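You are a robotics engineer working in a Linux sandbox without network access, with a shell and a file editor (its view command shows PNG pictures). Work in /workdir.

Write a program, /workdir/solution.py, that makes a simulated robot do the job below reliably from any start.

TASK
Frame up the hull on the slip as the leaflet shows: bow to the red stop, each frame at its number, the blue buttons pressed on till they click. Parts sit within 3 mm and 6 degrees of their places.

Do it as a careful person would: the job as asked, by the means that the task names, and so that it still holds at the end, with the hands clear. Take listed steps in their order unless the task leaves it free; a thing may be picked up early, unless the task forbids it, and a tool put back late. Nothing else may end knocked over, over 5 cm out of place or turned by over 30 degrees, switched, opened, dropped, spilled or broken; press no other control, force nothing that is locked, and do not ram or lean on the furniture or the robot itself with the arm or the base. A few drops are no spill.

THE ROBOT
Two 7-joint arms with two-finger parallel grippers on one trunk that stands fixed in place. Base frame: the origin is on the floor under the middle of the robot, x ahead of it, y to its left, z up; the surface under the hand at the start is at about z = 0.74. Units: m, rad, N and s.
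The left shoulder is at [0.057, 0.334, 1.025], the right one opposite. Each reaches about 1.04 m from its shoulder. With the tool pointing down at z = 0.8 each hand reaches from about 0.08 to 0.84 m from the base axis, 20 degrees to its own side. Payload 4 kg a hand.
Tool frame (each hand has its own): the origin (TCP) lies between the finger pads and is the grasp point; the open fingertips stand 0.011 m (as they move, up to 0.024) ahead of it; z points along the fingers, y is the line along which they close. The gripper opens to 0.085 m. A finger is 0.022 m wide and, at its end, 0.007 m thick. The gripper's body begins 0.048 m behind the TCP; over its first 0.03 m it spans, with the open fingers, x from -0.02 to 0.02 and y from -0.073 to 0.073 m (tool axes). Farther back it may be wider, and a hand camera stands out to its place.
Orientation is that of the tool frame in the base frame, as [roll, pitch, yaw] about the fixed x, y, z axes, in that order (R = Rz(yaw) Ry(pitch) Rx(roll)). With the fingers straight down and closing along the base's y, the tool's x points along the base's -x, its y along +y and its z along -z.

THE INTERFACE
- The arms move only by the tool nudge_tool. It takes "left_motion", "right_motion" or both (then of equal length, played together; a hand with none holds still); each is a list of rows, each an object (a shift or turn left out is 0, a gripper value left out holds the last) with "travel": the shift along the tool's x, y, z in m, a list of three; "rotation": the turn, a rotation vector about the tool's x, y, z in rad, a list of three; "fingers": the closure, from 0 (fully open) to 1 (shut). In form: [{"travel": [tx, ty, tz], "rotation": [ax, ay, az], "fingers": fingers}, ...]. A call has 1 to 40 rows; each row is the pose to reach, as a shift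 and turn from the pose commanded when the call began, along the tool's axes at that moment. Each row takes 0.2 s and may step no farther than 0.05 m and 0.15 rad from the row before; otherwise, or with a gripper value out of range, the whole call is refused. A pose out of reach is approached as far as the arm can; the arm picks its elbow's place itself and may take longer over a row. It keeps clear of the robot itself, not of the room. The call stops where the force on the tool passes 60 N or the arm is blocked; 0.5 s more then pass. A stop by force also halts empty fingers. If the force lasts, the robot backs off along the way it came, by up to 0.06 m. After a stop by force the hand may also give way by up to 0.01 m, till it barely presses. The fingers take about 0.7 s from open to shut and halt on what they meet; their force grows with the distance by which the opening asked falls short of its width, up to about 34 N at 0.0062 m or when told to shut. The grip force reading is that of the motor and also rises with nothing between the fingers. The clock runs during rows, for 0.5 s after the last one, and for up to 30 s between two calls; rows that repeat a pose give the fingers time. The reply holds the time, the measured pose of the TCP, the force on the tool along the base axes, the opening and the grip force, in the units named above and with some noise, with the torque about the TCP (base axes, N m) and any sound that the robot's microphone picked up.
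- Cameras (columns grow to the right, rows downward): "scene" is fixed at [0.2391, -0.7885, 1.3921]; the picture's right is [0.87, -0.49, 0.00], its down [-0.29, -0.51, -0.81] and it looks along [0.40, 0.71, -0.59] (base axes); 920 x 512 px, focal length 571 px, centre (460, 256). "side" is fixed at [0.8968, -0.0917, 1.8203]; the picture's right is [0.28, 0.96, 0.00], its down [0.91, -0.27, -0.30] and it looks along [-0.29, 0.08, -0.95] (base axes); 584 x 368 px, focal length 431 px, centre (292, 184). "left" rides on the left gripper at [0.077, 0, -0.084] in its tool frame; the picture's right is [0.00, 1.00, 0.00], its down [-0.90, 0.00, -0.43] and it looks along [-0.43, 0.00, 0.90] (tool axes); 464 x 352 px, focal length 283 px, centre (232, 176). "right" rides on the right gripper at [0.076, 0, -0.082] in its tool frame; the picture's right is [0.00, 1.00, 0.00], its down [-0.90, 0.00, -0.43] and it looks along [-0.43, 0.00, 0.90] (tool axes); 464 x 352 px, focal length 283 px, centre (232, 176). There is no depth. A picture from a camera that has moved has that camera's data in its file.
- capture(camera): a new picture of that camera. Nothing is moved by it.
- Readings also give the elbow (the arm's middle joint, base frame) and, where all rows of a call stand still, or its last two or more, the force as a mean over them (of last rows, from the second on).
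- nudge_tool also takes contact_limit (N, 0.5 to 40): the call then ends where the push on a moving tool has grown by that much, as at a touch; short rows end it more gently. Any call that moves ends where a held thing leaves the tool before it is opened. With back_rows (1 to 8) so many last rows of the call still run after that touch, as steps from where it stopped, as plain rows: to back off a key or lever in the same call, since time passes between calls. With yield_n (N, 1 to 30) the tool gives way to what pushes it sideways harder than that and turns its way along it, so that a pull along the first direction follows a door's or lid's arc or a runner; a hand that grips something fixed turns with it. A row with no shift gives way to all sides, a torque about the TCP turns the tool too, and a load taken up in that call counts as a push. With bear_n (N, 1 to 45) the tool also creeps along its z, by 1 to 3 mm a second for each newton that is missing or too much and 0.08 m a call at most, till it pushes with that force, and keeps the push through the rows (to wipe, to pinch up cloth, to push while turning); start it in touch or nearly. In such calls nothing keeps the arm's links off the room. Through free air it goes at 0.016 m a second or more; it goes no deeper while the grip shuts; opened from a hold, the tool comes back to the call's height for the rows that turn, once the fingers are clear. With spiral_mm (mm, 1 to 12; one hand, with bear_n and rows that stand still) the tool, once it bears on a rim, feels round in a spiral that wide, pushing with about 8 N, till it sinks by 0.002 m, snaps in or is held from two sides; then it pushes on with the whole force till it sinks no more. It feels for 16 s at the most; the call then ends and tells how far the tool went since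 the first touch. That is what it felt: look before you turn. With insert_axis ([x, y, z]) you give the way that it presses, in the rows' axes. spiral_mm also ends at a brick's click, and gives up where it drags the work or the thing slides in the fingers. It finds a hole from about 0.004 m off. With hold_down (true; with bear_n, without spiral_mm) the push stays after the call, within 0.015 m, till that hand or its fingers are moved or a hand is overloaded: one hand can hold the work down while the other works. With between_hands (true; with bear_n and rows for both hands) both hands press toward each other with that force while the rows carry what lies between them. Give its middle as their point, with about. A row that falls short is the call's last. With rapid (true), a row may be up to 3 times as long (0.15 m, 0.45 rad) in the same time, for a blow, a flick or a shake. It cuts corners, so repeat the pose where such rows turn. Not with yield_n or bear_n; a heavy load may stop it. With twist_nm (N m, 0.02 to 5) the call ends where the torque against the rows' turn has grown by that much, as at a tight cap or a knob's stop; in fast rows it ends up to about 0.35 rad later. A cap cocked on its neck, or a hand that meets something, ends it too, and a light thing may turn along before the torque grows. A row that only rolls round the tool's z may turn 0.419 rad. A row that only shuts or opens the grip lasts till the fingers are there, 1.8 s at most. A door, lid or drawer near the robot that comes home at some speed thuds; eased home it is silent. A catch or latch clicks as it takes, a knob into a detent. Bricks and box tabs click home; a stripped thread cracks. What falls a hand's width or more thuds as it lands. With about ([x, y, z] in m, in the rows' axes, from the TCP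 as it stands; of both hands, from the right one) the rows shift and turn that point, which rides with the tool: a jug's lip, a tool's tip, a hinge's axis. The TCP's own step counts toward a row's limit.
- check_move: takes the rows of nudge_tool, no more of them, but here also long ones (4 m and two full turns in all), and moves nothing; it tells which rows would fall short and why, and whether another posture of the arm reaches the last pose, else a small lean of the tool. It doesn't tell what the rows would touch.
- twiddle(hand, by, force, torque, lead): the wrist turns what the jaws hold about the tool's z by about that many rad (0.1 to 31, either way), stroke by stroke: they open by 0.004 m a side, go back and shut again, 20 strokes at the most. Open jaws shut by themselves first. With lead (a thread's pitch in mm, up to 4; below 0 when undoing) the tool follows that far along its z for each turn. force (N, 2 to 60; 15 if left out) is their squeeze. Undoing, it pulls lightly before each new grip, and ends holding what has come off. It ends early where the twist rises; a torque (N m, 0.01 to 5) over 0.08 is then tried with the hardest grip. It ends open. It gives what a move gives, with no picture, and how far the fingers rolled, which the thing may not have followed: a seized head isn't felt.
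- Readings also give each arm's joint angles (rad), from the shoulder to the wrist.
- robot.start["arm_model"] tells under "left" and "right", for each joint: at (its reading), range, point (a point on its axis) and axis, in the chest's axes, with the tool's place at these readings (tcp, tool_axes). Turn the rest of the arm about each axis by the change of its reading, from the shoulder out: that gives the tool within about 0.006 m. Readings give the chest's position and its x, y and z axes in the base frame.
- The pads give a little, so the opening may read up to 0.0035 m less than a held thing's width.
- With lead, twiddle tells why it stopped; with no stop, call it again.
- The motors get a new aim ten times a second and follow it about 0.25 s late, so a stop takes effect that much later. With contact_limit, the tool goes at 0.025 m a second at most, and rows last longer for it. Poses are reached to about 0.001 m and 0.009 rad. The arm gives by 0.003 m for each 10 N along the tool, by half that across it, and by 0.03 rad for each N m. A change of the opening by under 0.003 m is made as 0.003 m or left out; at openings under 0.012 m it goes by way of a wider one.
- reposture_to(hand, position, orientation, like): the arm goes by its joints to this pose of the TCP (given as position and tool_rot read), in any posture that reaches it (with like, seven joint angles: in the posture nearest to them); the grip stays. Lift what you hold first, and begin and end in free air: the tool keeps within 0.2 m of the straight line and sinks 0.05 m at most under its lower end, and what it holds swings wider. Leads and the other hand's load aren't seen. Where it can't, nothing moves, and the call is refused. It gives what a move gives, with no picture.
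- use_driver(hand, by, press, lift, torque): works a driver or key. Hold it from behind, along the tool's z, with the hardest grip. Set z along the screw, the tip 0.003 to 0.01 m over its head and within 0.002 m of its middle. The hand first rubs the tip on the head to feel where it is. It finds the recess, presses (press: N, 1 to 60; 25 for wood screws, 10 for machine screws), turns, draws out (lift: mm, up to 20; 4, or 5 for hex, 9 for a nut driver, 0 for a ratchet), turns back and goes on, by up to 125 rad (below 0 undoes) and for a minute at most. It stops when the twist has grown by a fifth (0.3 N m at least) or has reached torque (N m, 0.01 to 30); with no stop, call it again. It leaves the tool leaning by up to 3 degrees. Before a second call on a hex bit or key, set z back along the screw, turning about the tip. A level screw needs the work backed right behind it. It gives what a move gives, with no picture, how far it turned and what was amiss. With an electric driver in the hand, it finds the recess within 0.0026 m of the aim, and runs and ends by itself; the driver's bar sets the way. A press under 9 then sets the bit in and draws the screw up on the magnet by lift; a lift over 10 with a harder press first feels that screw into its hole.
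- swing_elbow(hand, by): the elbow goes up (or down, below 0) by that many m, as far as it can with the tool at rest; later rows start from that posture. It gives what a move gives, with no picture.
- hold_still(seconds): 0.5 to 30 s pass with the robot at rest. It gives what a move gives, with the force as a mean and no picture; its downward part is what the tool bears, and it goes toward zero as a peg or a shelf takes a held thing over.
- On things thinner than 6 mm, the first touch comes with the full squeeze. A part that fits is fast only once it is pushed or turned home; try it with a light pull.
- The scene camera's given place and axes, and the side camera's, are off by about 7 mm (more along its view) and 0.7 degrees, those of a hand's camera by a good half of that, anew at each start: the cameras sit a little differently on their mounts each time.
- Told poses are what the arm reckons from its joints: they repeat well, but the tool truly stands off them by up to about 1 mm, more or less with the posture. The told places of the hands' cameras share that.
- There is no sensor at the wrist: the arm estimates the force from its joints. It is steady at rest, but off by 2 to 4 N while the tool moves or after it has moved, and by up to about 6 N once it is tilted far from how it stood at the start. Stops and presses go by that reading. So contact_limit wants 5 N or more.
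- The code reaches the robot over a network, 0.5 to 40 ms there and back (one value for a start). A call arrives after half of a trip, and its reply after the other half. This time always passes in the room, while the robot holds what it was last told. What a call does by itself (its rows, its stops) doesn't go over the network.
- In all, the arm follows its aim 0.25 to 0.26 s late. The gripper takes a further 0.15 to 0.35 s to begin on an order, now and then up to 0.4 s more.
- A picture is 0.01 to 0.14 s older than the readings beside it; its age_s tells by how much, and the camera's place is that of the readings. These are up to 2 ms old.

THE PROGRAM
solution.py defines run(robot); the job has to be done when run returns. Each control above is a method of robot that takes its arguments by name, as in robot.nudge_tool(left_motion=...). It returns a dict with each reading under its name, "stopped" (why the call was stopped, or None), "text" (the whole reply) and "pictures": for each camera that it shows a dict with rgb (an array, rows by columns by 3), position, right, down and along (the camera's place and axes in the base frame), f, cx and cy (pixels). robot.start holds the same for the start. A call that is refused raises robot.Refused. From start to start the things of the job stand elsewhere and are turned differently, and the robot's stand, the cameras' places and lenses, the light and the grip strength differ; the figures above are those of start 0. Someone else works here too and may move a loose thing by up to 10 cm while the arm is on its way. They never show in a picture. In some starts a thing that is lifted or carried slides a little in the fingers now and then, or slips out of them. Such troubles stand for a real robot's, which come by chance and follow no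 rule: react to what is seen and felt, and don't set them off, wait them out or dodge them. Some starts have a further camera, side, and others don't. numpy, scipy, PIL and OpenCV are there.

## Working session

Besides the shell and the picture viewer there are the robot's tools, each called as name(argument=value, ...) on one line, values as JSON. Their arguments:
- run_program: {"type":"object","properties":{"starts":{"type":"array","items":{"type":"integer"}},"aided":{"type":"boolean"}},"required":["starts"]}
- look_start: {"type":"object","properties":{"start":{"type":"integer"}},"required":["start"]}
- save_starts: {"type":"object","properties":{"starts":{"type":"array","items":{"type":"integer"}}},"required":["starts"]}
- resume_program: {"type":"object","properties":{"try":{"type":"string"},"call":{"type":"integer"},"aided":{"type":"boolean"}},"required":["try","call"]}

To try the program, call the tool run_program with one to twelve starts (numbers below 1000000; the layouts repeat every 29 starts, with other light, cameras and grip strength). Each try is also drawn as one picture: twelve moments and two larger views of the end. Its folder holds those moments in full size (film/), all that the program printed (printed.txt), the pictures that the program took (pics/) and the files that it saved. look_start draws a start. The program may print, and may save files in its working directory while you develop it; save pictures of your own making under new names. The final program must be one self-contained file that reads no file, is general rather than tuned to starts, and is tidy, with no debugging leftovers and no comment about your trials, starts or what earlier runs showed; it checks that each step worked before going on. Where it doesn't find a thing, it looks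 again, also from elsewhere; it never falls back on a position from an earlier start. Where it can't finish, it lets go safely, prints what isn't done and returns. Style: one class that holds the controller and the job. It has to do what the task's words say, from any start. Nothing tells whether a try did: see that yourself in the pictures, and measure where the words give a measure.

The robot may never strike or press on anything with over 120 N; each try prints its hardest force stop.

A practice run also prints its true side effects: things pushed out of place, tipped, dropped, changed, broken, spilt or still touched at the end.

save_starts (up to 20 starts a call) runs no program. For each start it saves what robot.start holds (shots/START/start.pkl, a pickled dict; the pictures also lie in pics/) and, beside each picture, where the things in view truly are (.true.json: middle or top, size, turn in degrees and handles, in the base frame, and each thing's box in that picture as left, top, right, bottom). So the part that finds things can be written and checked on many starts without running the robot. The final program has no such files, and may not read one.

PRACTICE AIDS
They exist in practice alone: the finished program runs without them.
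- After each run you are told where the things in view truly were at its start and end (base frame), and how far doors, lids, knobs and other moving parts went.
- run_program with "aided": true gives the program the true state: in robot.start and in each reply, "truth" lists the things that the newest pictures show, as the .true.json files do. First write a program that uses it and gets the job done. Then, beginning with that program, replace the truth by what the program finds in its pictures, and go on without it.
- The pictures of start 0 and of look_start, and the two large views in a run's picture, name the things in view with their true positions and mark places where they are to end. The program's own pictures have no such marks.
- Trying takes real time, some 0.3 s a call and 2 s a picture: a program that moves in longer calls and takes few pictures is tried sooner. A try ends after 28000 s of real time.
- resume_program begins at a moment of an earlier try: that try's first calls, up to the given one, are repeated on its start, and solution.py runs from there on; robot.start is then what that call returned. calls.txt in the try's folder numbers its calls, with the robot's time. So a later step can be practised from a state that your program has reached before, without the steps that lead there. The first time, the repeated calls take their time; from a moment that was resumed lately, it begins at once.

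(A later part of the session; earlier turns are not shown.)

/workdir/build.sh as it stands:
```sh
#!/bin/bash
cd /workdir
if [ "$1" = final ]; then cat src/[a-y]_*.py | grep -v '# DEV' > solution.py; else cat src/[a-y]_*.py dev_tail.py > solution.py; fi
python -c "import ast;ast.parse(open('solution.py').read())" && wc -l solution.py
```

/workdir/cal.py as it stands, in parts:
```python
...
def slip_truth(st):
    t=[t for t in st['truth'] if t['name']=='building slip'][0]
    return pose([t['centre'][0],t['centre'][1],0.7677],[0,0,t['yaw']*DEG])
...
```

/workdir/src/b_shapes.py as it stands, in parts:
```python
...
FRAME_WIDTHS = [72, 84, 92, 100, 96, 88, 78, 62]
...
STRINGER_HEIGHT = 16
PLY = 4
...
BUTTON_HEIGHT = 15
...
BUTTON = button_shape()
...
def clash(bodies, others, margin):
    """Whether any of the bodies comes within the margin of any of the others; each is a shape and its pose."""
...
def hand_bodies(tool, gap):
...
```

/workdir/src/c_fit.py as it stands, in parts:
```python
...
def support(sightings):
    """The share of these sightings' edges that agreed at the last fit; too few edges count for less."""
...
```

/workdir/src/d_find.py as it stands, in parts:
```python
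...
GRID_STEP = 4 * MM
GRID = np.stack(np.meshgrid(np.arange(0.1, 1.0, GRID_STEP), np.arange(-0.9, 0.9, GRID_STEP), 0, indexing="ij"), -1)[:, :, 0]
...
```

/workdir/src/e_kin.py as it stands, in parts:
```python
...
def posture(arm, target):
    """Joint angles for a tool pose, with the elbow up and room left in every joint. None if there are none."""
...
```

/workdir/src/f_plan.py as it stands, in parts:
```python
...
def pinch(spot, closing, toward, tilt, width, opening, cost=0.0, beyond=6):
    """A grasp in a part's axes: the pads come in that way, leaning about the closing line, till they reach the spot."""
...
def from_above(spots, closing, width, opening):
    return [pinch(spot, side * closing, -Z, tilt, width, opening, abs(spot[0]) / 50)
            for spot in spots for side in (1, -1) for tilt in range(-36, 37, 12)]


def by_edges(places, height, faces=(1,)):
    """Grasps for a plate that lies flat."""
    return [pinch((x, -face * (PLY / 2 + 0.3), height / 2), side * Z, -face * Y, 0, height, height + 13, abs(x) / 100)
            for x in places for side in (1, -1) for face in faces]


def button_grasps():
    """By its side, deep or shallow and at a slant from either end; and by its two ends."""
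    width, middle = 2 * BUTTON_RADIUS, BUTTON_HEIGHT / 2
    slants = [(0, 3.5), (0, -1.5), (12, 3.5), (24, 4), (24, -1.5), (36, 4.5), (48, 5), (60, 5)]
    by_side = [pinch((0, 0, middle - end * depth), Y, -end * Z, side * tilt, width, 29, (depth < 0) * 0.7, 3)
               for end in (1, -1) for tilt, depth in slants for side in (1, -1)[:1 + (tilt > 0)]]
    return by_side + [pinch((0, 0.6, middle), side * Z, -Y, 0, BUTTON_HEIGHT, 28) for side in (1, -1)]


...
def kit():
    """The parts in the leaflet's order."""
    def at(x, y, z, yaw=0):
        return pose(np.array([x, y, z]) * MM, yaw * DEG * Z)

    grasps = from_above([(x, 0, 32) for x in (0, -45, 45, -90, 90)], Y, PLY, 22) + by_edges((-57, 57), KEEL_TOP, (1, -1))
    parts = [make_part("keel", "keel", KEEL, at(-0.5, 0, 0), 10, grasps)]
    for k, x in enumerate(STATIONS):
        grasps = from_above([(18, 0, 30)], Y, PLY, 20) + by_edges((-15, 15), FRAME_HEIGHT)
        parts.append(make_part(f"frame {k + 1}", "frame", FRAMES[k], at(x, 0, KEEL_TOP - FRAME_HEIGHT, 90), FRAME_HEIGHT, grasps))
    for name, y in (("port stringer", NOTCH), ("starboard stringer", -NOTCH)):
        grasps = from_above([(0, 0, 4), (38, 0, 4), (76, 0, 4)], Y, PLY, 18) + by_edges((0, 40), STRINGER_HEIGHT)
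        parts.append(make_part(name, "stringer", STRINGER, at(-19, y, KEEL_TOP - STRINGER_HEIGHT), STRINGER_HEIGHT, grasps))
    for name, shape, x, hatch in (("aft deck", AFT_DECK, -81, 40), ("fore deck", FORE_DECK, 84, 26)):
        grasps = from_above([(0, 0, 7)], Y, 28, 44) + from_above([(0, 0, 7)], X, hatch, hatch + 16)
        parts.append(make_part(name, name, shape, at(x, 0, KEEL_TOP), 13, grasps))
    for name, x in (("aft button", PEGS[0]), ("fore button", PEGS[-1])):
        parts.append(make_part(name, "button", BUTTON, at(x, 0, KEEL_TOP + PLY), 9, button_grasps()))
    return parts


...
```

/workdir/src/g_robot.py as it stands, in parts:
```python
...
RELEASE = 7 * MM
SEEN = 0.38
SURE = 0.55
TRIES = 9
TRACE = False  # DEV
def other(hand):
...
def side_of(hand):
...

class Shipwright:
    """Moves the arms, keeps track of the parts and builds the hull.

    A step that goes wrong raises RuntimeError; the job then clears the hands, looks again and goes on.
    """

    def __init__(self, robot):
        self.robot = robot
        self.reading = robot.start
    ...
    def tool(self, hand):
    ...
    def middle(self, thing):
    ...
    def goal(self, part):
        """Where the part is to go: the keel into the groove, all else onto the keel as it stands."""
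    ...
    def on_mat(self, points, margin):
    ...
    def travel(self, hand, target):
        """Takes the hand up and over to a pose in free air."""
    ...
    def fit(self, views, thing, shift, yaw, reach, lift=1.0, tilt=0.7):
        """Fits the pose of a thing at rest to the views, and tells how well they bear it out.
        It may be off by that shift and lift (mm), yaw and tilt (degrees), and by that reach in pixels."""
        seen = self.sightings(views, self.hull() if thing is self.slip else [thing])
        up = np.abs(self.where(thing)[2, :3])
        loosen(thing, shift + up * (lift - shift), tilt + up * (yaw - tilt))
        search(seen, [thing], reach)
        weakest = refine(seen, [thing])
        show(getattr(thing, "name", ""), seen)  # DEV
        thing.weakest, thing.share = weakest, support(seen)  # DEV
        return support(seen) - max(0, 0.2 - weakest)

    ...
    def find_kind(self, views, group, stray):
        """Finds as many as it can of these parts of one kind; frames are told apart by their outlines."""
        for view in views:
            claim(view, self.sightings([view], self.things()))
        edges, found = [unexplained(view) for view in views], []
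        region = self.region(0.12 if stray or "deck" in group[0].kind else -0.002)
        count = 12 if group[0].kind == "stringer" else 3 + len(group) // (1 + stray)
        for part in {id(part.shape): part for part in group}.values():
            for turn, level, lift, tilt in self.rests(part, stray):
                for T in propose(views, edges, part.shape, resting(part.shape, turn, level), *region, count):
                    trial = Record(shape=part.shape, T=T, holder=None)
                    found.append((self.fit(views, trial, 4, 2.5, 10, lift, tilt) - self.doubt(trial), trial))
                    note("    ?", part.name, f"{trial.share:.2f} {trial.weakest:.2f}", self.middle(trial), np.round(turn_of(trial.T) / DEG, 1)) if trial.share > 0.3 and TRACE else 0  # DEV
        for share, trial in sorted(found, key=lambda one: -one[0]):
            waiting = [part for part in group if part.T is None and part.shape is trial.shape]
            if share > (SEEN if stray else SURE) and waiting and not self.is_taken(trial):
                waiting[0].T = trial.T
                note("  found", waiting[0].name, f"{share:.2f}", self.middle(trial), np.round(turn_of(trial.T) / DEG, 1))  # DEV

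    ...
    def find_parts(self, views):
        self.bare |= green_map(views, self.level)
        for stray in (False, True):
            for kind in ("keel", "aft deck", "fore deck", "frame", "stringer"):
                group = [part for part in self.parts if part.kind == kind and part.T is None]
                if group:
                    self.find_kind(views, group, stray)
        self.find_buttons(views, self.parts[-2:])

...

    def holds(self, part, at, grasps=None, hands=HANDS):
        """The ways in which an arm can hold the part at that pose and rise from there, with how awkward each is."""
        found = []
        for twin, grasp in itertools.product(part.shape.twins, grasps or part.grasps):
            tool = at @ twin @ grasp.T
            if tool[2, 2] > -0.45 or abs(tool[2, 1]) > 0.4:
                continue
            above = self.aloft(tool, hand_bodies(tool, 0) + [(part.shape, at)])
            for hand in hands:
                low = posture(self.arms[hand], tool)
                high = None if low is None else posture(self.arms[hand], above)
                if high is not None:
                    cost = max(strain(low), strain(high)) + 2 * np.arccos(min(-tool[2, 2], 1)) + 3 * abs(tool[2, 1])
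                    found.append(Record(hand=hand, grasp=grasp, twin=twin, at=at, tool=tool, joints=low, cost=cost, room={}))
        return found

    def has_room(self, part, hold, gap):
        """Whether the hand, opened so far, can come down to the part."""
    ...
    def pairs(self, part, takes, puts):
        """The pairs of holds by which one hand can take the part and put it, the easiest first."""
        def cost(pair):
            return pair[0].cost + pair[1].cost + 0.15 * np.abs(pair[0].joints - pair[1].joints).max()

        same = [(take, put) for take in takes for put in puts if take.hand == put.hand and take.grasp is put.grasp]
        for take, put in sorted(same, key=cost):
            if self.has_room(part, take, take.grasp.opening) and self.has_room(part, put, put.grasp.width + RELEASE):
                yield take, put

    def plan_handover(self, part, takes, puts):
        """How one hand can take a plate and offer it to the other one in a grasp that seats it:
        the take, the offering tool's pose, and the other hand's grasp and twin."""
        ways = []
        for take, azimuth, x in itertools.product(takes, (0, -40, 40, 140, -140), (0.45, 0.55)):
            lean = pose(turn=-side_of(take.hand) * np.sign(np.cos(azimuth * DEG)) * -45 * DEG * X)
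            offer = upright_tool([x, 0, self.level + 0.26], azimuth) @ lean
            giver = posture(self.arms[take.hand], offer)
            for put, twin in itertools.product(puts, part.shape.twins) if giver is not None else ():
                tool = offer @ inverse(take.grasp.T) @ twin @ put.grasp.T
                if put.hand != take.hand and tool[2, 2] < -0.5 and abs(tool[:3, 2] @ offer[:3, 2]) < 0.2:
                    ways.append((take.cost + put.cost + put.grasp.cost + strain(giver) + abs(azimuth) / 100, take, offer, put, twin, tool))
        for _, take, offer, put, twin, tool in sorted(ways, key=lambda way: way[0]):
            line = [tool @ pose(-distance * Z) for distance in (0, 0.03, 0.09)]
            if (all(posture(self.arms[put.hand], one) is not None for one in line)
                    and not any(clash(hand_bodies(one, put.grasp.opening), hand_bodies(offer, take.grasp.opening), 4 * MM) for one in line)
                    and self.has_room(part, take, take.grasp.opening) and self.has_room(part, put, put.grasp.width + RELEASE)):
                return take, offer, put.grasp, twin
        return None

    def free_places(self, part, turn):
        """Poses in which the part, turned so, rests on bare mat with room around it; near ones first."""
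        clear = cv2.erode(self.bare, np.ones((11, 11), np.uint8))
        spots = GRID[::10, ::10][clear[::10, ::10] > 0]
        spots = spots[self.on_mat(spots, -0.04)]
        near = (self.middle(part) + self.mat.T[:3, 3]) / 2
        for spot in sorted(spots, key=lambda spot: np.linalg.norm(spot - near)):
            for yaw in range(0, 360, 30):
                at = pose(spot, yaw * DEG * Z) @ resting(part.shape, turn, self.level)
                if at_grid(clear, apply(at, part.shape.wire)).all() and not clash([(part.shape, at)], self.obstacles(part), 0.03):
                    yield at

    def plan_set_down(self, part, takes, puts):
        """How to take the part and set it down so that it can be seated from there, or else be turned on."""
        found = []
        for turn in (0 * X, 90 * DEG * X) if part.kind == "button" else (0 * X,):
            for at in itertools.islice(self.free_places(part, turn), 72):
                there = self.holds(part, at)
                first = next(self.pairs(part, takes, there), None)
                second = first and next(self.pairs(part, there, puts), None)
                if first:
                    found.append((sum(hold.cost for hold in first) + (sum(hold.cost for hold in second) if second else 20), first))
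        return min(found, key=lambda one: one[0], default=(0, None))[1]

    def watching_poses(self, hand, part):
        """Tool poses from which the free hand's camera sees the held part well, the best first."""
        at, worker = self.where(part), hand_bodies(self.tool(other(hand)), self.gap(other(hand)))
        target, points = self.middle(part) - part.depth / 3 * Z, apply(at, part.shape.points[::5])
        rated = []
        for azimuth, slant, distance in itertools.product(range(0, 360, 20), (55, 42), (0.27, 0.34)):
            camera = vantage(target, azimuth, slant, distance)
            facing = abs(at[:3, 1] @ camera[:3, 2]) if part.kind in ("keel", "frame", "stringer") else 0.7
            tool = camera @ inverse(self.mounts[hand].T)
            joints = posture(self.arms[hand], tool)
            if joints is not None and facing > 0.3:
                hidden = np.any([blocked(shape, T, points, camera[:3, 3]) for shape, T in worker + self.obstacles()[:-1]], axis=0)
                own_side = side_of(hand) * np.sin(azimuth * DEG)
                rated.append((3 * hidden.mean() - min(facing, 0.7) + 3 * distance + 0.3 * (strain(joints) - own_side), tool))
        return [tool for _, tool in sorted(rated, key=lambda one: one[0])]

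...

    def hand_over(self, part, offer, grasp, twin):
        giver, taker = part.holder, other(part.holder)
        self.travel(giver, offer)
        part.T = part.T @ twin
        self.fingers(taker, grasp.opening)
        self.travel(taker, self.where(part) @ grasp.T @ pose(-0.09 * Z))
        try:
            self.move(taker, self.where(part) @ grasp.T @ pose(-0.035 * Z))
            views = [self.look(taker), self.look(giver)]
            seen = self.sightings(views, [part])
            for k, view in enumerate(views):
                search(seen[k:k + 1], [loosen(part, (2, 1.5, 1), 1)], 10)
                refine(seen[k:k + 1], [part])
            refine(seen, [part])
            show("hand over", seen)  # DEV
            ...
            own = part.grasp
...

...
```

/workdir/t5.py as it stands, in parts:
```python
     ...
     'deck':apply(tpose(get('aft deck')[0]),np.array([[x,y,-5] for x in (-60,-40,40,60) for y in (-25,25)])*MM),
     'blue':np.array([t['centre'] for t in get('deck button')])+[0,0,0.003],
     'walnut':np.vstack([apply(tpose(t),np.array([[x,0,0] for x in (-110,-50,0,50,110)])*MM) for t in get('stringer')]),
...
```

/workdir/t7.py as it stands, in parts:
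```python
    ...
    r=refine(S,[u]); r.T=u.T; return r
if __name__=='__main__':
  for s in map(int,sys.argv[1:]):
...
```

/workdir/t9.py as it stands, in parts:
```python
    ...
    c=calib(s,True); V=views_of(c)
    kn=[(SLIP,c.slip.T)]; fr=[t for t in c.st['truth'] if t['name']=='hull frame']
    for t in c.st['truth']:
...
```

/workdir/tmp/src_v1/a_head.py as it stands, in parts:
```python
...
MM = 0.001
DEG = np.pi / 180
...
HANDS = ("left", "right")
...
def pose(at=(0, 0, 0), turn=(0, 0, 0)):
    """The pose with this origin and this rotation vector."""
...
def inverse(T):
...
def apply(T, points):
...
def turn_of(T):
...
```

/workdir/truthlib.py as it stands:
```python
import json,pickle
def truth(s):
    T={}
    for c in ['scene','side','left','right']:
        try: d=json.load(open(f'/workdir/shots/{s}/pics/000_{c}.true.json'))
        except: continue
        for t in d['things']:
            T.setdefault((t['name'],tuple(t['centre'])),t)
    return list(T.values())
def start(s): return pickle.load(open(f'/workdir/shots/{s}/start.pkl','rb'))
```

View /workdir/tmp/a.png

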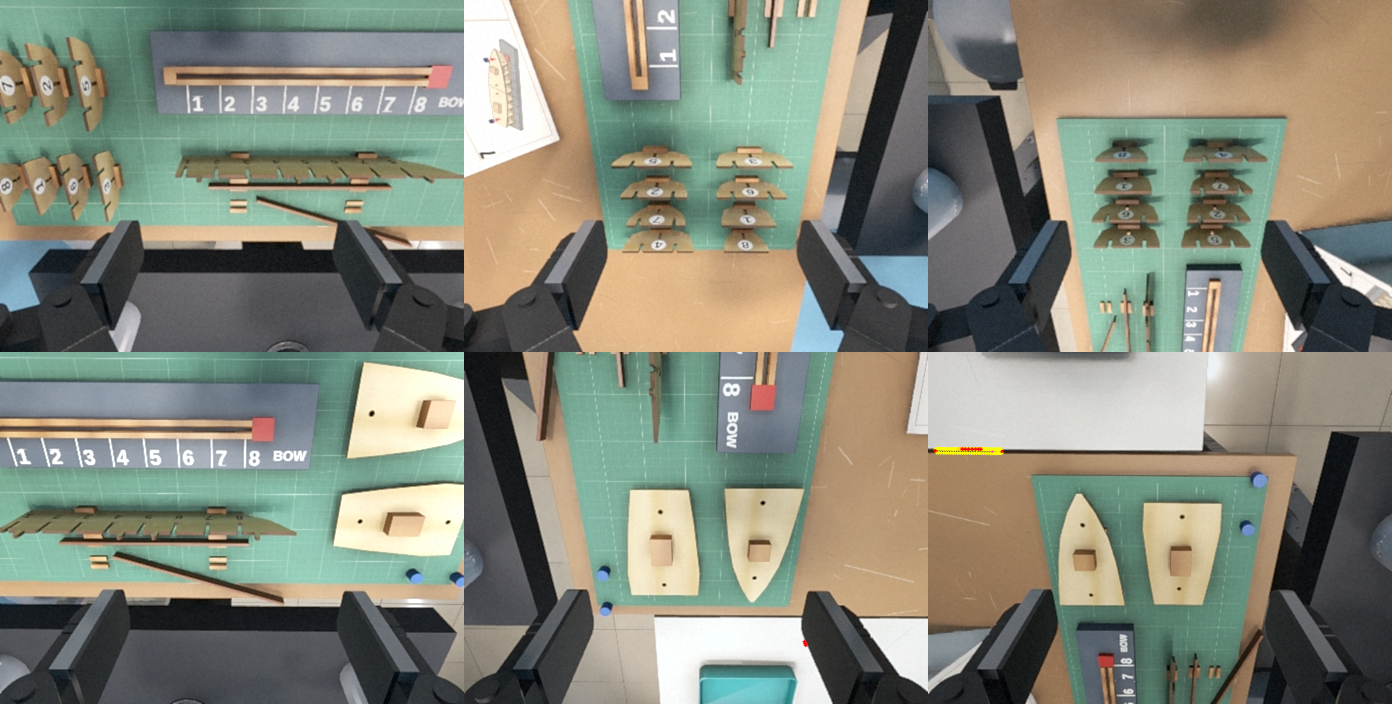

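```bash
cd /workdir && python - <<'EOF'
p='src/g_robot.py'; s=open(p).read()
s=s.replace("SURE = 0.55\n","SURE = 0.5\n")
s=s.replace('''        return support(seen) - max(0, 0.2 - weakest)''','''        lone = len(views) > 3 and sum(support([one]) > 0.25 for one in seen) < 2
        return support(seen) - max(0, 0.2 - weakest) - 0.15 * lone''')
open(p,'w').write(s)
EOF
cat > plan_all.py <<'EOF'
exec(open('rp.py').read())
from truthlib import start
class R:
    class Refused(Exception): pass
def setup(n):
    r=R(); r.start=start(n); s=Shipwright(r); tr=truth(n)
    def get(name): 
        out=[]
        for t in tr:
            if t['name']==name and not any(np.linalg.norm(np.array(t['centre'])-o['centre'])<0.005 for o in out): out.append(t)
        return out
    sl=get('building slip')[0]
    s.slip.T=pose((*sl['centre'][:2],0.7677),sl['yaw']*DEG*Z)
    # mat from frames grid
    fr=get('hull frame'); kc=get('keel')[0]['centre']
    s.mat.T=pose((kc[0]+0.036,kc[1]+0.003,0.7477))
    def place(p,t,extra=0):
        flat=t['foot_top_z'][1]-t['foot_top_z'][0]<0.01
        turn=pose(turn=(t['yaw']+extra)*DEG*Z)
        if flat: turn=turn@pose(turn=90*DEG*X)
        p.T=pose(t['centre'])@turn@pose(-p.shape.middle)
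    place(s.keel,get('keel')[0])
    for t in fr:
        w=round(max(t['size'][:2])*1000); p=s.parts[1+FRAME_WIDTHS.index(w)]; place(p,t,90)
    for p,t in zip(s.parts[9:11],get('stringer')): place(p,t)
    for p,name in zip(s.parts[11:13],('aft deck','fore deck')): place(p,get(name)[0])
    for p,t in zip(s.parts[13:],get('deck button')):
        if abs(t['tilt'])>45: p.T=pose(t['centre'],-90*DEG*Y)@pose(-BUTTON.middle)
        else: place(p,t)
    s.bare=s.on_mat(GRID.reshape(-1,3)+s.level*Z,0).reshape(GRID.shape[:2]).astype('u1')
    for p in [s.slip]+s.parts:
        if p.T is None: continue
        w=apply(p.T,p.shape.corners)[:,:2]; c=np.rint((w-GRID[0,0,:2])/GRID_STEP).astype('i4')[:,::-1]
        cv2.fillConvexPoly(s.bare,cv2.convexHull(np.ascontiguousarray(c)),0)
    return s
def tilt(T): return np.arccos(np.clip(-T[2,2],-1,1))/DEG
if __name__=='__main__':
  for n in map(int,sys.argv[1:]):
    s=setup(n); out=[]; t0=time.time()
    for p in s.parts:
        if p.T is None: out.append(p.name+':unseen'); 
        else:
          for step in range(3):
            takes,puts=s.takes(p),s.holds(p,s.goal(p))
            d=next(s.pairs(p,takes,puts),None)
            if d:
                if max(tilt(d[0].tool),tilt(d[1].tool))>5 or d[0].cost+d[1].cost>1.5 or step: out.append(f"{p.name}:{d[0].hand[0]} {tilt(d[0].tool):.0f}/{tilt(d[1].tool):.0f} c{d[0].cost+d[1].cost:.1f}")
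                break
            h=s.plan_handover(p,takes,puts)
            if h: out.append(f"{p.name}:HAND {h[0].hand[0]} {tilt(h[0].tool):.0f} offer {h[1][:3,3]} {h[1][:3,2]}"); break
            t1=time.time(); dd=s.plan_set_down(p,takes,puts)
            if dd is None: out.append(f"{p.name}:NONE takes {len(takes)} puts {len(puts)}"); break
            out.append(f"{p.name}:SET {dd[0].hand[0]} {tilt(dd[0].tool):.0f}/{tilt(dd[1].tool):.0f} z{dd[1].at[2,2]:.0f} {time.time()-t1:.0f}s"); p.T=dd[1].at
        p.T,p.holder=p.seat,('slip' if p is s.keel else 'keel')
    print(n,f"{time.time()-t0:.0f}s",s.slip.T[:2,3],' | '.join(out),flush=True)
EOF
(python plan_all.py 0 1 2 3 4 5 6 7 8 9 10 11 12 13 14 > tmp/o1.txt 2>&1 &) ; timeout 560 python plan_all.py 15 16 17 18 19 20 21 22 23 24 25 26 27 28 > tmp/o2.txt 2>&1; cat tmp/o1.txt tmp/o2.txt | cut -c1-420
```

```text
0 5s [0.658 0.063] frame 7:l 12/12 c1.2 | frame 8:l 12/12 c1.3 | starboard stringer:r 24/24 c3.5 | aft deck:r 24/24 c2.2 | fore deck:r 0/0 c2.1 | aft button:l 54/36 c3.2
1 6s [0.484 0.123] fore button:r 12/12 c0.8
2 5s [0.637 0.065] frame 8:l 12/12 c1.2 | aft deck:l 24/24 c1.7 | aft button:l 12/12 c1.0
3 7s [0.487 0.015] port stringer:l 0/0 c2.3 | aft button:l 12/12 c1.4 | fore button:l 12/12 c0.8
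4 6s [0.637 0.015] frame 7:l 12/12 c1.2 | frame 8:l 12/12 c1.7 | aft deck:r 12/12 c1.4
5 4s [0.637 0.115] aft deck:l 12/12 c1.7 | fore deck:r 12/12 c2.8 | aft button:l 42/48 c3.1 | fore button:l 42/48 c3.1
6 66s [ 0.487 -0.035] fore button:SET r 0/0 z0 56s | fore button:r 42/48 c3.1
7 6s [0.587 0.115] starboard stringer:l 0/0 c1.5 | aft deck:l 12/12 c0.8 | fore deck:r 12/12 c1.8 | aft button:l 42/48 c3.1
8 7s [0.487 0.015] aft button:r 12/12 c0.8 | fore button:r 12/12 c0.8
9 5s [0.614 0.086] frame 1:l 12/12 c1.2 | port stringer:NONE takes 2 puts 128 | fore deck:r 24/24 c2.1 | aft button:l 42/48 c3.1 | fore button:l 12/12 c1.8
10 6s [0.637 0.065] frame 8:l 12/12 c1.2 | aft deck:l 24/24 c1.7
11 8s [0.537 0.015] fore button:l 12/12 c0.8
12 8s [ 0.514 -0.025] frame 1:l 12/12 c1.3 | aft button:r 12/12 c0.8
13 7s [ 0.587 -0.035] frame 7:l 12/12 c1.2 | frame 8:l 12/12 c1.7 | fore deck:r 0/0 c3.0
14 7s [0.587 0.015] aft deck:r 12/12 c0.8 | fore deck:r 12/12 c2.3 | fore button:l 42/48 c3.1
15 5s [0.637 0.015] frame 7:l 12/12 c1.2 | frame 8:l 12/12 c1.7 | aft deck:r 12/12 c1.4 | aft button:l 42/48 c3.1
16 6s [0.56  0.113] fore deck:r 12/12 c1.7 | fore button:l 24/24 c1.7
17 6s [0.567 0.037] fore deck:r 12/12 c0.8 | fore button:l 54/36 c3.7
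18 120s [ 0.576 -0.057] frame 7:l 12/12 c1.2 | frame 8:l 12/12 c1.9 | fore deck:r 12/12 c2.3 | aft button:NONE takes 11 puts 223 | fore button:NONE takes 10 puts 182
19 6s [0.637 0.015] frame 7:l 12/12 c1.2 | frame 8:l 12/12 c1.7 | aft deck:r 12/12 c1.4 | aft button:l 24/24 c1.7
20 7s [0.587 0.065] aft deck:l 12/12 c1.3
21 5s [0.637 0.065] frame 8:l 12/12 c1.2 | aft deck:l 24/24 c1.7 | fore deck:r 0/0 c3.4 | aft button:l 42/48 c3.1
22 7s [0.537 0.115] 
23 5s [0.637 0.065] frame 8:l 12/12 c1.2 | aft deck:r 24/24 c1.8 | fore deck:r 0/0 c3.4 | aft button:l 42/48 c3.1
24 7s [0.524 0.063] fore button:l 12/12 c0.8
25 6s [0.591 0.162] aft deck:l 12/12 c0.8 | fore deck:r 12/12 c4.7
26 7s [ 0.495 -0.017] fore deck:r 0/0 c3.0 | aft button:l 42/48 c3.3 | fore button:r 12/12 c0.8
27 10s [0.587 0.065] port stringer:NONE takes 158 puts 118 | aft deck:l 12/12 c1.3 | aft button:l 42/48 c3.1
28 6s [0.672 0.049] keel:l 12/12 c1.0 | frame 6:l 12/12 c1.2 | frame 7:l 12/12 c1.6 | frame 8:l 24/24 c2.0 | aft deck:l 24/24 c1.7 | fore deck:r 12/12 c1.8 | fore button:r 12/12 c0.8
```

```bash
cd /workdir && python - <<'EOF'
p='src/f_plan.py'; s=open(p).read()
s=s.replace('''        grasps = from_above([(0, 0, 4), (38, 0, 4), (76, 0, 4)], Y, PLY, 18) + by_edges((0, 40), STRINGER_HEIGHT)
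''','''        grasps = from_above([(x, 0, z) for x in (0, 38, 76) for z in (4, 8.5)], Y, PLY, 18) + by_edges((0, 40, 80), STRINGER_HEIGHT)
''')
s=s.replace('''    return [pinch(spot, side * closing, -Z, tilt, width, opening, abs(spot[0]) / 50)
''','''    return [pinch(spot, side * closing, -Z, tilt, width, opening, abs(spot[0]) / 50 + (spot[2] - spots[0][2]) / 5)
''')
open(p,'w').write(s)
EOF
cat > t18.py <<'EOF'
exec(open('plan_all.py').read().split("if __name__")[0])
s=setup(9)
for p in s.parts[:9]: p.T,p.holder=p.seat,('slip' if p is s.keel else 'keel')
p=s.parts[9]; print(s.middle(p),turn_of(p.T)/DEG, [t for t in truth(9) if t['name']=='stringer'], s.mat.T[:3,3])
takes,puts=s.takes(p),s.holds(p,s.goal(p))
for t in takes: print(t.hand,t.tool[:3,3],round(t.cost,1),s.has_room(p,t,t.grasp.opening))
h=s.plan_handover(p,takes,puts); print(h and (h[0].hand,h[0].tool,h[1],h[1]@inverse(h[0].grasp.T)@h[3]@h[2].T))
EOF
time python t18.py; time python plan_all.py 27
```

```text
[0.333 0.312 0.742] [63.725 77.304 77.304] [{'name': 'stringer', 'centre': [0.333, 0.312, 0.742], 'size': [0.256, 0.004, 0.016], 'yaw': 101.0, 'tilt': 90, 'foot_top_z': [0.74, 0.744], 'box': [559, 224, 722, 239]}, {'name': 'stringer', 'centre': [0.439, 0.07, 0.756], 'size': [0.256, 0.004, 0.016], 'yaw': -90.0, 'tilt': 0, 'foot_top_z': [0.748, 0.763], 'box': [397, 233, 560, 273]}] [0.515 0.065 0.748]
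right [0.341 0.273 0.764] 1.4 False
right [0.341 0.273 0.764] 1.0 False
left [0.348 0.233 0.764] 0.8 False
right [0.348 0.233 0.764] 1.1 False
left [0.348 0.233 0.764] 0.8 False
right [0.348 0.233 0.764] 0.8 False
None
27 8s [0.587 0.065] aft deck:l 12/12 c1.3 | aft button:l 42/48 c3.1
real	0m1.813s
user	0m2.018s
sys	0m0.068s

real	0m8.038s
user	0m8.281s
sys	0m0.060s
```

```bash
cd /workdir && python - <<'EOF'
p='src/f_plan.py'; s=open(p).read()
s=s.replace('''    return [pinch((x, -face * (PLY / 2 + 0.3), height / 2), side * Z, -face * Y, 0, height, height + 13, abs(x) / 100)
            for x in places for side in (1, -1) for face in faces]
''','''    return [pinch((x, -face * (PLY / 2 + 0.3), height / 2), side * Z, -face * Y, tilt, height, height + 9, abs(x) / 100)
            for x in places for side in (1, -1) for face in faces for tilt in (0, -15, 15)]
''')
s=s.replace('''    return by_side + [pinch((0, 0.6, middle), side * Z, -Y, 0, BUTTON_HEIGHT, 28) for side in (1, -1)]
''','''    by_ends = [pinch((0, 0.6, middle), side * Z, -Y, tilt, BUTTON_HEIGHT, 25, 0, 4) for side in (1, -1) for tilt in (0, -22, 22)]
    return by_side + by_ends
''')
open(p,'w').write(s)
p='src/g_robot.py'; s=open(p).read()
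a=s.index('    def plan_handover('); b=s.index('    def free_places(')
s=s[:a]+'''    def plan_handover(self, part, takes, puts):
        """How one hand can take a flat plate and offer it to the other one in a grasp that seats it:
        the take, and the two hands' holds on the part as it is offered."""
        takes = [take for take in takes if self.has_room(part, take, take.grasp.opening)]
        puts = [put for put in puts if self.has_room(part, put, put.grasp.width + RELEASE)]
        ways = []
        for x, yaw, lean in itertools.product((0.45, 0.58), range(-60, 61, 30), (-45, 45)):
            at = pose([x, 0, self.level + 0.22], yaw * DEG * Z) @ pose(turn=lean * DEG * X) @ pose(-part.shape.middle)
            offers, accepts = (self.holds(part, at, distinct(hold.grasp for hold in holds), slant=0.75) for holds in (takes, puts))
            for (take, offer), (put, accept) in itertools.product(matching(takes, offers), matching(puts, accepts)):
                if offer.hand != accept.hand and side_of(offer.hand) * (offer.tool - accept.tool)[1, 2] < -0.7:
                    ways.append((sum(hold.cost for hold in (take, offer, accept, put)) + put.grasp.cost, take, offer, accept))
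        for _, take, offer, accept in sorted(ways, key=lambda way: way[0]):
            line = [accept.tool @ pose(-distance * Z) for distance in (0, 0.03, 0.09)]
            giver = hand_bodies(offer.tool, offer.grasp.opening)
            if not any(clash(hand_bodies(tool, accept.grasp.opening), giver, 4 * MM) for tool in line):
                if all(posture(self.arms[accept.hand], tool) is not None for tool in line):
                    return take, offer, accept
        return None

'''+s[b:]
a=s.index('    def plan_set_down('); b=s.index('    def watching_poses(')
s=s[:a]+'''    def plan_set_down(self, part, takes, puts):
        """How to take the part and set it down so that it can be seated from there, or else be turned on."""
        takes, found, spare = [take for take in takes if self.has_room(part, take, take.grasp.opening)], [], None
        for turn in (0 * X, 90 * DEG * X) if part.kind == "button" else (0 * X,):
            for at in itertools.islice(self.free_places(part, turn), 120 if takes else 0):
                first = next(self.pairs(part, takes, self.holds(part, at, distinct(take.grasp for take in takes))), None)
                second = first and next(self.pairs(part, self.holds(part, at), puts), None)
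                spare = first or spare
                if second:
                    found.append((sum(hold.cost for hold in (*first, *second)), first))
                if len(found) == 6:
                    break
            if found:
                return min(found, key=lambda one: one[0])[1]
        return spare

'''+s[b:]
s=s.replace('''    def holds(self, part, at, grasps=None, hands=HANDS):
        """The ways in which an arm can hold the part at that pose and rise from there, with how awkward each is."""
        found = []
        for twin, grasp in itertools.product(part.shape.twins, grasps or part.grasps):
            tool = at @ twin @ grasp.T
            if tool[2, 2] > -0.45 or abs(tool[2, 1]) > 0.4:
''','''    def holds(self, part, at, grasps=None, hands=HANDS, slant=0.4):
        """The ways in which an arm can hold the part at that pose and rise from there, with how awkward each is.
        The line along which the fingers close may rise by that slant."""
        found = []
        for twin, grasp in itertools.product(part.shape.twins, part.grasps if grasps is None else grasps):
            tool = at @ twin @ grasp.T
            if tool[2, 2] > -0.45 or abs(tool[2, 1]) > slant:
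''')
s=s.replace('''        same = [(take, put) for take in takes for put in puts if take.hand == put.hand and take.grasp is put.grasp]
        for take, put in sorted(same, key=cost):
''','''        for take, put in sorted(matching(takes, puts), key=cost):
''')
s=s.replace('''class Shipwright:''','''def distinct(things):
    return list({id(thing): thing for thing in things}.values())


def matching(holds, others):
    """The pairs of holds that have the same hand in the same grasp."""
    return [(a, b) for a in holds for b in others if a.hand == b.hand and a.grasp is b.grasp]


class Shipwright:''')
s=s.replace('''    def hand_over(self, part, offer, grasp, twin):
        giver, taker = part.holder, other(part.holder)
        self.travel(giver, offer)
        part.T = part.T @ twin
''','''    def hand_over(self, part, offer, accept):
        giver, taker, grasp = offer.hand, accept.hand, accept.grasp
        self.travel(giver, offer.tool)
        part.T = part.T @ inverse(offer.twin) @ accept.twin
''')
open(p,'w').write(s)
EOF
sed -i 's/offer {h\[1\]\[:3,3\]} {h\[1\]\[:3,2\]}/offer {h[1].tool[:3,3]} {h[1].tool[:3,2]} acc {h[2].tool[:3,3]} {h[2].tool[:3,2]}/' plan_all.py; python plan_all.py 9 18 6
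```

```text
9 19s [0.614 0.086] frame 1:l 12/12 c1.2 | port stringer:HAND r 15 offer [ 0.438 -0.011  0.983] [ 0.566  0.462 -0.683] acc [ 0.49  -0.007  0.982] [-0.354 -0.612 -0.707] | fore deck:r 24/24 c2.1 | aft button:l 42/48 c3.1 | fore button:l 12/12 c1.8
18 49s [ 0.576 -0.057] frame 7:l 12/12 c1.2 | frame 8:l 12/12 c1.9 | fore deck:r 12/12 c2.3 | aft button:SET r 8/8 z0 1s | aft button:r 30/60 c3.1 | fore button:SET r 8/8 z0 1s | fore button:r 42/48 c3.1
6 57s [ 0.487 -0.035] fore button:SET r 0/0 z0 2s | fore button:r 54/36 c3.1
```

```bash
cd /workdir && sed -i 's/return pair\[0\].cost + pair\[1\].cost + 0.15/return pair[0].cost + 1.2 * pair[1].cost + 0.15/' src/g_robot.py && ./build.sh
```

```text
1736 solution.py
```

run_program(starts=[22,5])

```text
start 22: the program ran to its end; ended at 1131 s after 608 calls; force stops 0; side effects: none; picture: runs/013_start22/film.png
truly, at the start (base frame, m): building slip middle [0.537, 0.115, 0.763], turned -90.0 degrees; keel middle [0.429, 0.112, 0.785], turned -90.0 degrees; hull frame middle [0.403, 0.464, 0.773], turned -90.0 degrees; hull frame middle [0.527, 0.421, 0.773], turned -90.0 degrees; hull frame middle [0.403, 0.378, 0.773], turned -90.0 degrees; hull frame middle [0.527, 0.507, 0.773], turned -90.0 degrees; hull frame middle [0.527, 0.378, 0.773], turned -90.0 degrees; hull frame middle [0.403, 0.421, 0.773], turned -90.0 degrees; hull frame middle [0.527, 0.464, 0.773], turned -90.0 degrees; hull frame middle [0.403, 0.507, 0.773], turned -90.0 degrees; stringer middle [0.353, 0.12, 0.756], turned -90.0 degrees; stringer middle [0.389, 0.12, 0.756], turned -90.0 degrees; aft deck middle [0.423, -0.203, 0.765], turned -90.0 degrees; fore deck middle [0.584, -0.264, 0.763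], turned -88.0 degrees; deck button middle [0.328, -0.128, 0.755], turned 134.0 degrees; deck button middle [0.307, -0.281, 0.747], turned -109.0 degrees
truly, at the end (base frame, m): building slip middle [0.537, 0.115, 0.763], turned -90.0 degrees; keel middle [0.537, 0.106, 0.805], turned -90.0 degrees; hull frame middle [0.537, 0.266, 0.805], turned -90.0 degrees; hull frame middle [0.537, 0.228, 0.805], turned -90.0 degrees; hull frame middle [0.537, 0.19, 0.805], turned -90.0 degrees; hull frame middle [0.537, 0.152, 0.805], turned -90.0 degrees; hull frame middle [0.537, 0.114, 0.805], turned -89.0 degrees; hull frame middle [0.537, 0.076, 0.805], turned -90.0 degrees; hull frame middle [0.537, 0.039, 0.805], turned -90.0 degrees; hull frame middle [0.537, 0.0, 0.805], turned -90.0 degrees; stringer middle [0.513, 0.133, 0.822], turned -90.0 degrees; stringer middle [0.561, 0.133, 0.822], turned -90.0 degrees; aft deck middle [0.537, 0.196, 0.839], turned -90.0 degrees; fore deck middle [0.537, 0.026, 0.839], turned -90.0 degrees; deck button middle [0.537, 0.247, 0.842], turned -136.0 degrees; deck button middle [0.537, -0.019, 0.842], turned -63.0 degrees
0.6 deg
not done: []
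cpu 83 calls 608 left []
                                                                                                                                                                                                                                                                                                                                                                                                                                                                                                                                                                                                                                                                                                                                                                                                                                                                                                                                                                                                                                                                                                                                                                                                                                                                                                                                                                                                                                                                                                                                                                                                                                                                                                                                                                                                                                                                                                                                                                                                                                                                                                                                                                                                                                                                                                                                                                                                                                                                       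                                                                           END

start 5: the program ran to its end; ended at 1120 s after 578 calls; force stops 0; side effects: none; picture: runs/013_start5/film.png
truly, at the start (base frame, m): building slip middle [0.637, 0.115, 0.763], turned -90.0 degrees; keel middle [0.529, 0.112, 0.785], turned -90.0 degrees; hull frame middle [0.503, 0.464, 0.773], turned -90.0 degrees; hull frame middle [0.627, 0.421, 0.773], turned -90.0 degrees; hull frame middle [0.503, 0.378, 0.773], turned -90.0 degrees; hull frame middle [0.627, 0.507, 0.773], turned -90.0 degrees; hull frame middle [0.627, 0.378, 0.773], turned -90.0 degrees; hull frame middle [0.503, 0.421, 0.773], turned -90.0 degrees; hull frame middle [0.627, 0.464, 0.773], turned -90.0 degrees; hull frame middle [0.503, 0.507, 0.773], turned -90.0 degrees; stringer middle [0.453, 0.12, 0.756], turned -90.0 degrees; stringer middle [0.489, 0.12, 0.756], turned -90.0 degrees; aft deck middle [0.534, -0.222, 0.765], turned 95.0 degrees; fore deck middle [0.705, -0.219, 0.761], turned -57.0 degrees; deck button middle [0.406, -0.228, 0.748], turned 94.0 degrees; deck button middle [0.406, -0.267, 0.748], turned 81.0 degrees
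truly, at the end (base frame, m): building slip middle [0.637, 0.115, 0.763], turned -90.0 degrees; keel middle [0.637, 0.107, 0.805], turned -90.0 degrees; hull frame middle [0.637, 0.268, 0.805], turned -90.0 degrees; hull frame middle [0.637, 0.229, 0.805], turned -91.0 degrees; hull frame middle [0.637, 0.192, 0.805], turned -90.0 degrees; hull frame middle [0.637, 0.153, 0.805], turned -90.0 degrees; hull frame middle [0.637, 0.116, 0.805], turned -90.0 degrees; hull frame middle [0.637, 0.078, 0.805], turned -90.0 degrees; hull frame middle [0.637, 0.04, 0.805], turned -90.0 degrees; hull frame middle [0.637, 0.002, 0.805], turned -90.0 degrees; stringer middle [0.612, 0.135, 0.822], turned -90.0 degrees; stringer middle [0.661, 0.134, 0.822], turned -90.0 degrees; aft deck middle [0.636, 0.196, 0.839], turned -90.0 degrees; fore deck middle [0.636, 0.028, 0.839], turned -90.0 degrees; deck button middle [0.637, 0.248, 0.842], turned -72.0 degrees; deck button middle [0.637, -0.018, 0.842], turned 173.0 degrees
1.1 deg
not done: []
cpu 80 calls 578 left []
                                                                                                                                                                                                                                                                                                                                                                                                                                                                                                                                                                                                                                                                                                                                                                                                                                                                                                                                                                                                                                                                                                                                                                                                                                                                                                                                                                        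                                                                                                                                                                                                                                                                                                                                                                                                                                                                                                                                                                                                                                                                                                                                                                                                                                                                                                                                                                                                                                                                                                                                                                          END
```

```bash
cd /workdir; grep -vE "found|aimed|lowered|pinched|close look" runs/013_start5/printed.txt | cut -c1-170 | head -130
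```

```text
[20] slip [ 0.77  0.16 -0.08  0.02 -0.01  0.04 -0.16  0.02  0.12  0.27 -0.02 -0.18  0.59  0.05  0.01  0.19 -0.04 -0.08 -0.   -0.17  0.24 -0.03 -0.11  0.02] [0.77 0.63 0.2
[44] calibration 0.76 [0.637 0.115 0.768] [-3.122 -4.451 11.791 -3.528  1.714  6.181] [  3.412   2.086   2.752 -12.739   3.552  -0.334]
[44] mat 0.70 [0.565 0.114 0.748] [-0.    -0.     0.062]
[44] ===== keel left cost 0.0 120.3
[69] observe keel hull 0.76 part 0.62 0.74 slip [-0.4  0.   0.1 -0.4] part [ 0.2  0.2  0.   7.1 -0.1  3.3] keel 
[81] observe keel hull 0.77 part 0.68 0.73 slip [ 0.   0.  -0.1 -0.3] part [ 0.2 -0.3  0.3 -2.3 -0.8  0.8] keel 
[81] seated keel 0.73 0.6 mm 0.1 deg
[82] ===== frame 1 left cost 0.4 209.5
[93] identify 1:0.60 2:-0.22 3:-0.25 4:-0.29 5:-0.27 6:-0.22 7:0.30 8:0.37
[106] observe frame 1 hull 0.66 part 0.55 0.63 slip [ 0.2 -0.3 -0.2  0.6] part [ 0.1  0.7 -0.9 14.7  5.  -0.3] keel [ 0.4  0.1 -4.7]
[115] observe frame 1 hull 0.68 part 0.55 0.66 slip [-0.5  0.1  0.3 -0. ] part [ 0.4  0.1 -0.3  5.3 -1.8 -0. ] keel [ 0.2  0.1 -3.2]
[115] seated frame 1 0.66 0.5 mm 0.4 deg
[116] ===== frame 2 left cost 0.4 273.4
[127] identify 2:0.63 3:0.35 4:-0.02 5:-0.11 6:0.44 7:0.46 8:0.36
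[139] observe frame 2 hull 0.67 part 0.66 0.66 slip [ 0.3  0.2 -0.   0.8] part [-0.4 -0.2 -0.4 -3.6  2.6  0.6] keel [ 0.1  0.1 -3.5]
[149] observe frame 2 hull 0.65 part 0.59 0.69 slip [-0.2 -0.4 -0.2 -1. ] part [-0.5  0.2 -0.3  2.8 -5.   2.1] keel [ 0.1  0.1 -0.9]
[149] seated frame 2 0.69 0.3 mm 0.2 deg
[150] ===== frame 3 left cost 0.4 333.0
[161] identify 3:0.63 4:0.09 5:0.18 6:0.49 7:0.46 8:0.36
[175] observe frame 3 hull 0.66 part 0.59 0.70 slip [ 0.2  0.1  0.2 -0.2] part [ 0.5  0.7 -0.2 15.6 -3.3 -1.8] keel [-0.   0.1 -0.6]
[184] observe frame 3 hull 0.64 part 0.41 0.63 slip [0.2 0.2 0.2 0.3] part [-0.2 -0.4 -0.4  7.4  5.1  0.5] keel [0.  0.1 0.3]
[184] seated frame 3 0.63 0.4 mm 0.2 deg
[185] ===== frame 4 left cost 0.4 395.1
[196] identify 4:0.63 5:0.50 6:0.45 7:0.46 8:0.35
[211] observe frame 4 hull 0.65 part 0.63 0.73 slip [-0.2 -0.3 -0.1  0.2] part [  0.1  -0.6   0.4 -12.9  -2.1  -1.2] keel [ 0.   0.1 -1.5]
[221] observe frame 4 hull 0.61 part 0.59 0.64 slip [ 0.3  0.1 -0.1  0.2] part [-0.1  0.3 -0.  -3.8 -2.8 -0.1] keel [0.  0.1 2.5]
[221] seated frame 4 0.64 0.1 mm 0.3 deg
[222] ===== frame 5 left cost 0.4 459.4
[233] identify 5:0.61 6:0.48 7:0.47 8:0.35
[245] observe frame 5 hull 0.65 part 0.63 0.70 slip [-0.4  0.2 -0.1  0.9] part [-0.2  0.7  0.5 16.5  1.7 -2.1] keel [ 0.1  0.1 -0.9]
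[254] observe frame 5 hull 0.64 part 0.45 0.63 slip [ 0.2 -0.1  0.2 -1.5] part [-0.2 -0.2 -0.2 -0.6  1.2  2.4] keel [ 0.   0.1 -0.1]
[254] seated frame 5 0.63 0.3 mm 0.1 deg
[255] ===== frame 6 left cost 0.4 517.7
[266] identify 6:0.56 7:0.45 8:0.34
[279] observe frame 6 hull 0.64 part 0.61 0.71 slip [ 0.2 -0.4  0.2  1. ] part [-0.1  0.7  0.3 17.1  2.5 -2.9] keel [-0.   0.1 -0.8]
[288] observe frame 6 hull 0.63 part 0.41 0.63 slip [-0.1  0.4  0.1 -1. ] part [ 0.6 -0.2 -0.1 -4.4 -3.3  4.1] keel [-0.1  0.1  2.8]
[288] seated frame 6 0.63 0.2 mm 0.1 deg
[289] ===== frame 7 left cost 0.4 578.2
[300] identify 7:0.61 8:0.36
[313] observe frame 7 hull 0.63 part 0.61 0.68 slip [-0.5 -0.3 -0.3  0.9] part [ 0.2  0.7  1.1 16.9  1.2 -2. ] keel [-0.   0.1  1.6]
[322] observe frame 7 hull 0.63 part 0.43 0.63 slip [ 0.3  0.   0.1 -0.4] part [ 0.8 -0.2 -0.1  5.5 -6.4  3.9] keel [0.  0.1 1.1]
[322] seated frame 7 0.63 0.2 mm 0.5 deg
[323] ===== frame 8 left cost 0.4 640.0
[334] identify 8:0.60
[349] observe frame 8 hull 0.63 part 0.60 0.66 slip [-0.3  0.2 -0.1 -0.7] part [-0.   0.8  0.1 15.8  5.6 -0.4] keel [-0.   0.1  1.6]
[358] observe frame 8 hull 0.63 part 0.53 0.62 slip [-0.1 -0.3 -0.1  0.5] part [ 0.3  0.3 -0.  13.3  4.6 -1.2] keel [-0.   0.1 -0.3]
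[358] seated frame 8 0.62 0.5 mm 1.0 deg
[359] ===== port stringer left cost 0.0 702.2
[383] observe port stringer hull 0.64 part 0.62 0.70 slip [0.5 0.3 0.3 0.2] part [ 0.3  0.1  0.4 11.4 -1.6 -0.3] keel [-0.1  0.1 -1.3]
[391] observe port stringer hull 0.61 part 0.62 0.64 slip [-0.1 -0.7 -0.2 -2.6] part [-0.3  0.1  0.6 -3.4  1.8  1.8] keel [ -0.2   0.1 -72.6]
[391] seated port stringer 0.64 1.2 mm 0.2 deg
[392] ===== starboard stringer left cost 0.1 760.5
[416] observe starboard stringer hull 0.60 part 0.65 0.64 slip [ 0.1  0.3 -0.1 -1.7] part [ 0.7  0.  -1.4  6.9 -7.   1.4] keel [ -0.2   0.1 -69.4]
[427] observe starboard stringer hull 0.60 part 0.68 0.57 slip [ 0.1  0.2 -0.2  5.9] part [ 0.3 -0.   1.   1.9  5.2 -8.4] keel [-0.2  0.1 -0.4]
[427] seated starboard stringer 0.68 0.9 mm 0.2 deg
[428] ===== aft deck left cost 1.2 819.4
[447] observe aft deck hull 0.61 part 0.59 0.73 slip [ 0.3  0.9 -0.1 -1.5] part [ -0.2  -0.1  -0.1 -11.8   4.9   2.7] keel [-0.2  0.1  8.3]
[455] observe aft deck hull 0.63 part 0.70 0.78 slip [ 0.1 -0.8  0.2 -1.5] part [-0.  -0.4  0.1 -6.5  0.2 -7.6] keel [-0.1  0.1  0.9]
[455] seated aft deck 0.78 0.3 mm 0.4 deg
[456] ===== fore deck right cost 2.1 877.7
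[476] observe fore deck hull 0.52 part 0.72 0.69 slip [-0.3 -0.3 -0.3  0.5] part [-0.2 -0.1 -0.  -5.1  1.9  0.3] keel [-0.2  0.1 -3.9]
[483] observe fore deck hull 0.55 part 0.80 0.66 slip [-0.1  0.   0.2  0.4] part [ 0.2 -0.6 -0.4  1.9 -1.6 -0.2] keel [-0.2  0.1 -5.1]
[483] seated fore deck 0.80 0.3 mm 0.2 deg
[496] examine [ 0.28  0.05 -0.16  0.49  0.5 ] [ 0.406 -0.228  0.749] [ 0.998  0.041 -0.042]
[496] ends [[0.65, 0.8, 0.02], [0.21, 0.69, 0.02]]
[496] ===== aft button left cost 1.4 948.8
[517] observe aft button hull 0.79 part 0.56 -0.43 slip [-0.3 -0.5 -0.2 -1.9] part [-0.8 -0.1 -0.4  7.9 77.5 -0.2] keel [-0.2  0.1 -4.9]
[523] nudge_tool None snap
[523] pressed 5 1
[525] observe aft button hull 0.79 part 0.39 -0.26 slip [ 0.1  0.   0.2 -0.5] part [-0.2  0.  -0.2  0.3 19.5  0. ] keel [ -0.2   0.1 -19.6]
[531] observe aft button hull 0.76 part 0.53 0.52 slip [ 0.6 -0.  -0.2 -0.4] part [-0.1 -0.   0.3 -4.6 -2.1 -0.3] keel [-0.2  0.1 -1.4]
[531] seated aft button 0.53 0.4 mm 2.3 deg
[544] examine [ 0.3   0.04  0.55  0.55 -0.29] [ 0.407 -0.267  0.749] [ 0.999 -0.009 -0.045]
[544] ends [[0.65, 0.79, 0.02]]
[544] ===== fore button left cost 1.4 1043.9
[565] observe fore button hull 0.73 part 0.45 0.43 slip [-1.1  0.1 -0.2  5. ] part [-0.9 -0.1  0.5 13.3 75.6  0.1] keel [-0.3  0.1  3.3]
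[569] nudge_tool None snap
[569] pressed 5 2
[571] observe fore button hull 0.72 part 0.29 0.31 slip [ 0.   0.4 -0.3  0.6] part [  0.1   0.4  -0.9  10.1 -24.9  -7. ] keel [-0.4  0.1  1.5]
[576] observe fore button hull 0.70 part 0.62 0.43 slip [ 0.1  0.1 -0.4 -0.8] part [ 0.5 -0.5 -0.3 -7.3 -2.   0.3] keel [-0.5  0.1  6.6]
[576] seated fore button 0.62 0.9 mm 1.1 deg
not done: []
cpu 80 calls 578 left []
                                                                                                                                                                          
```

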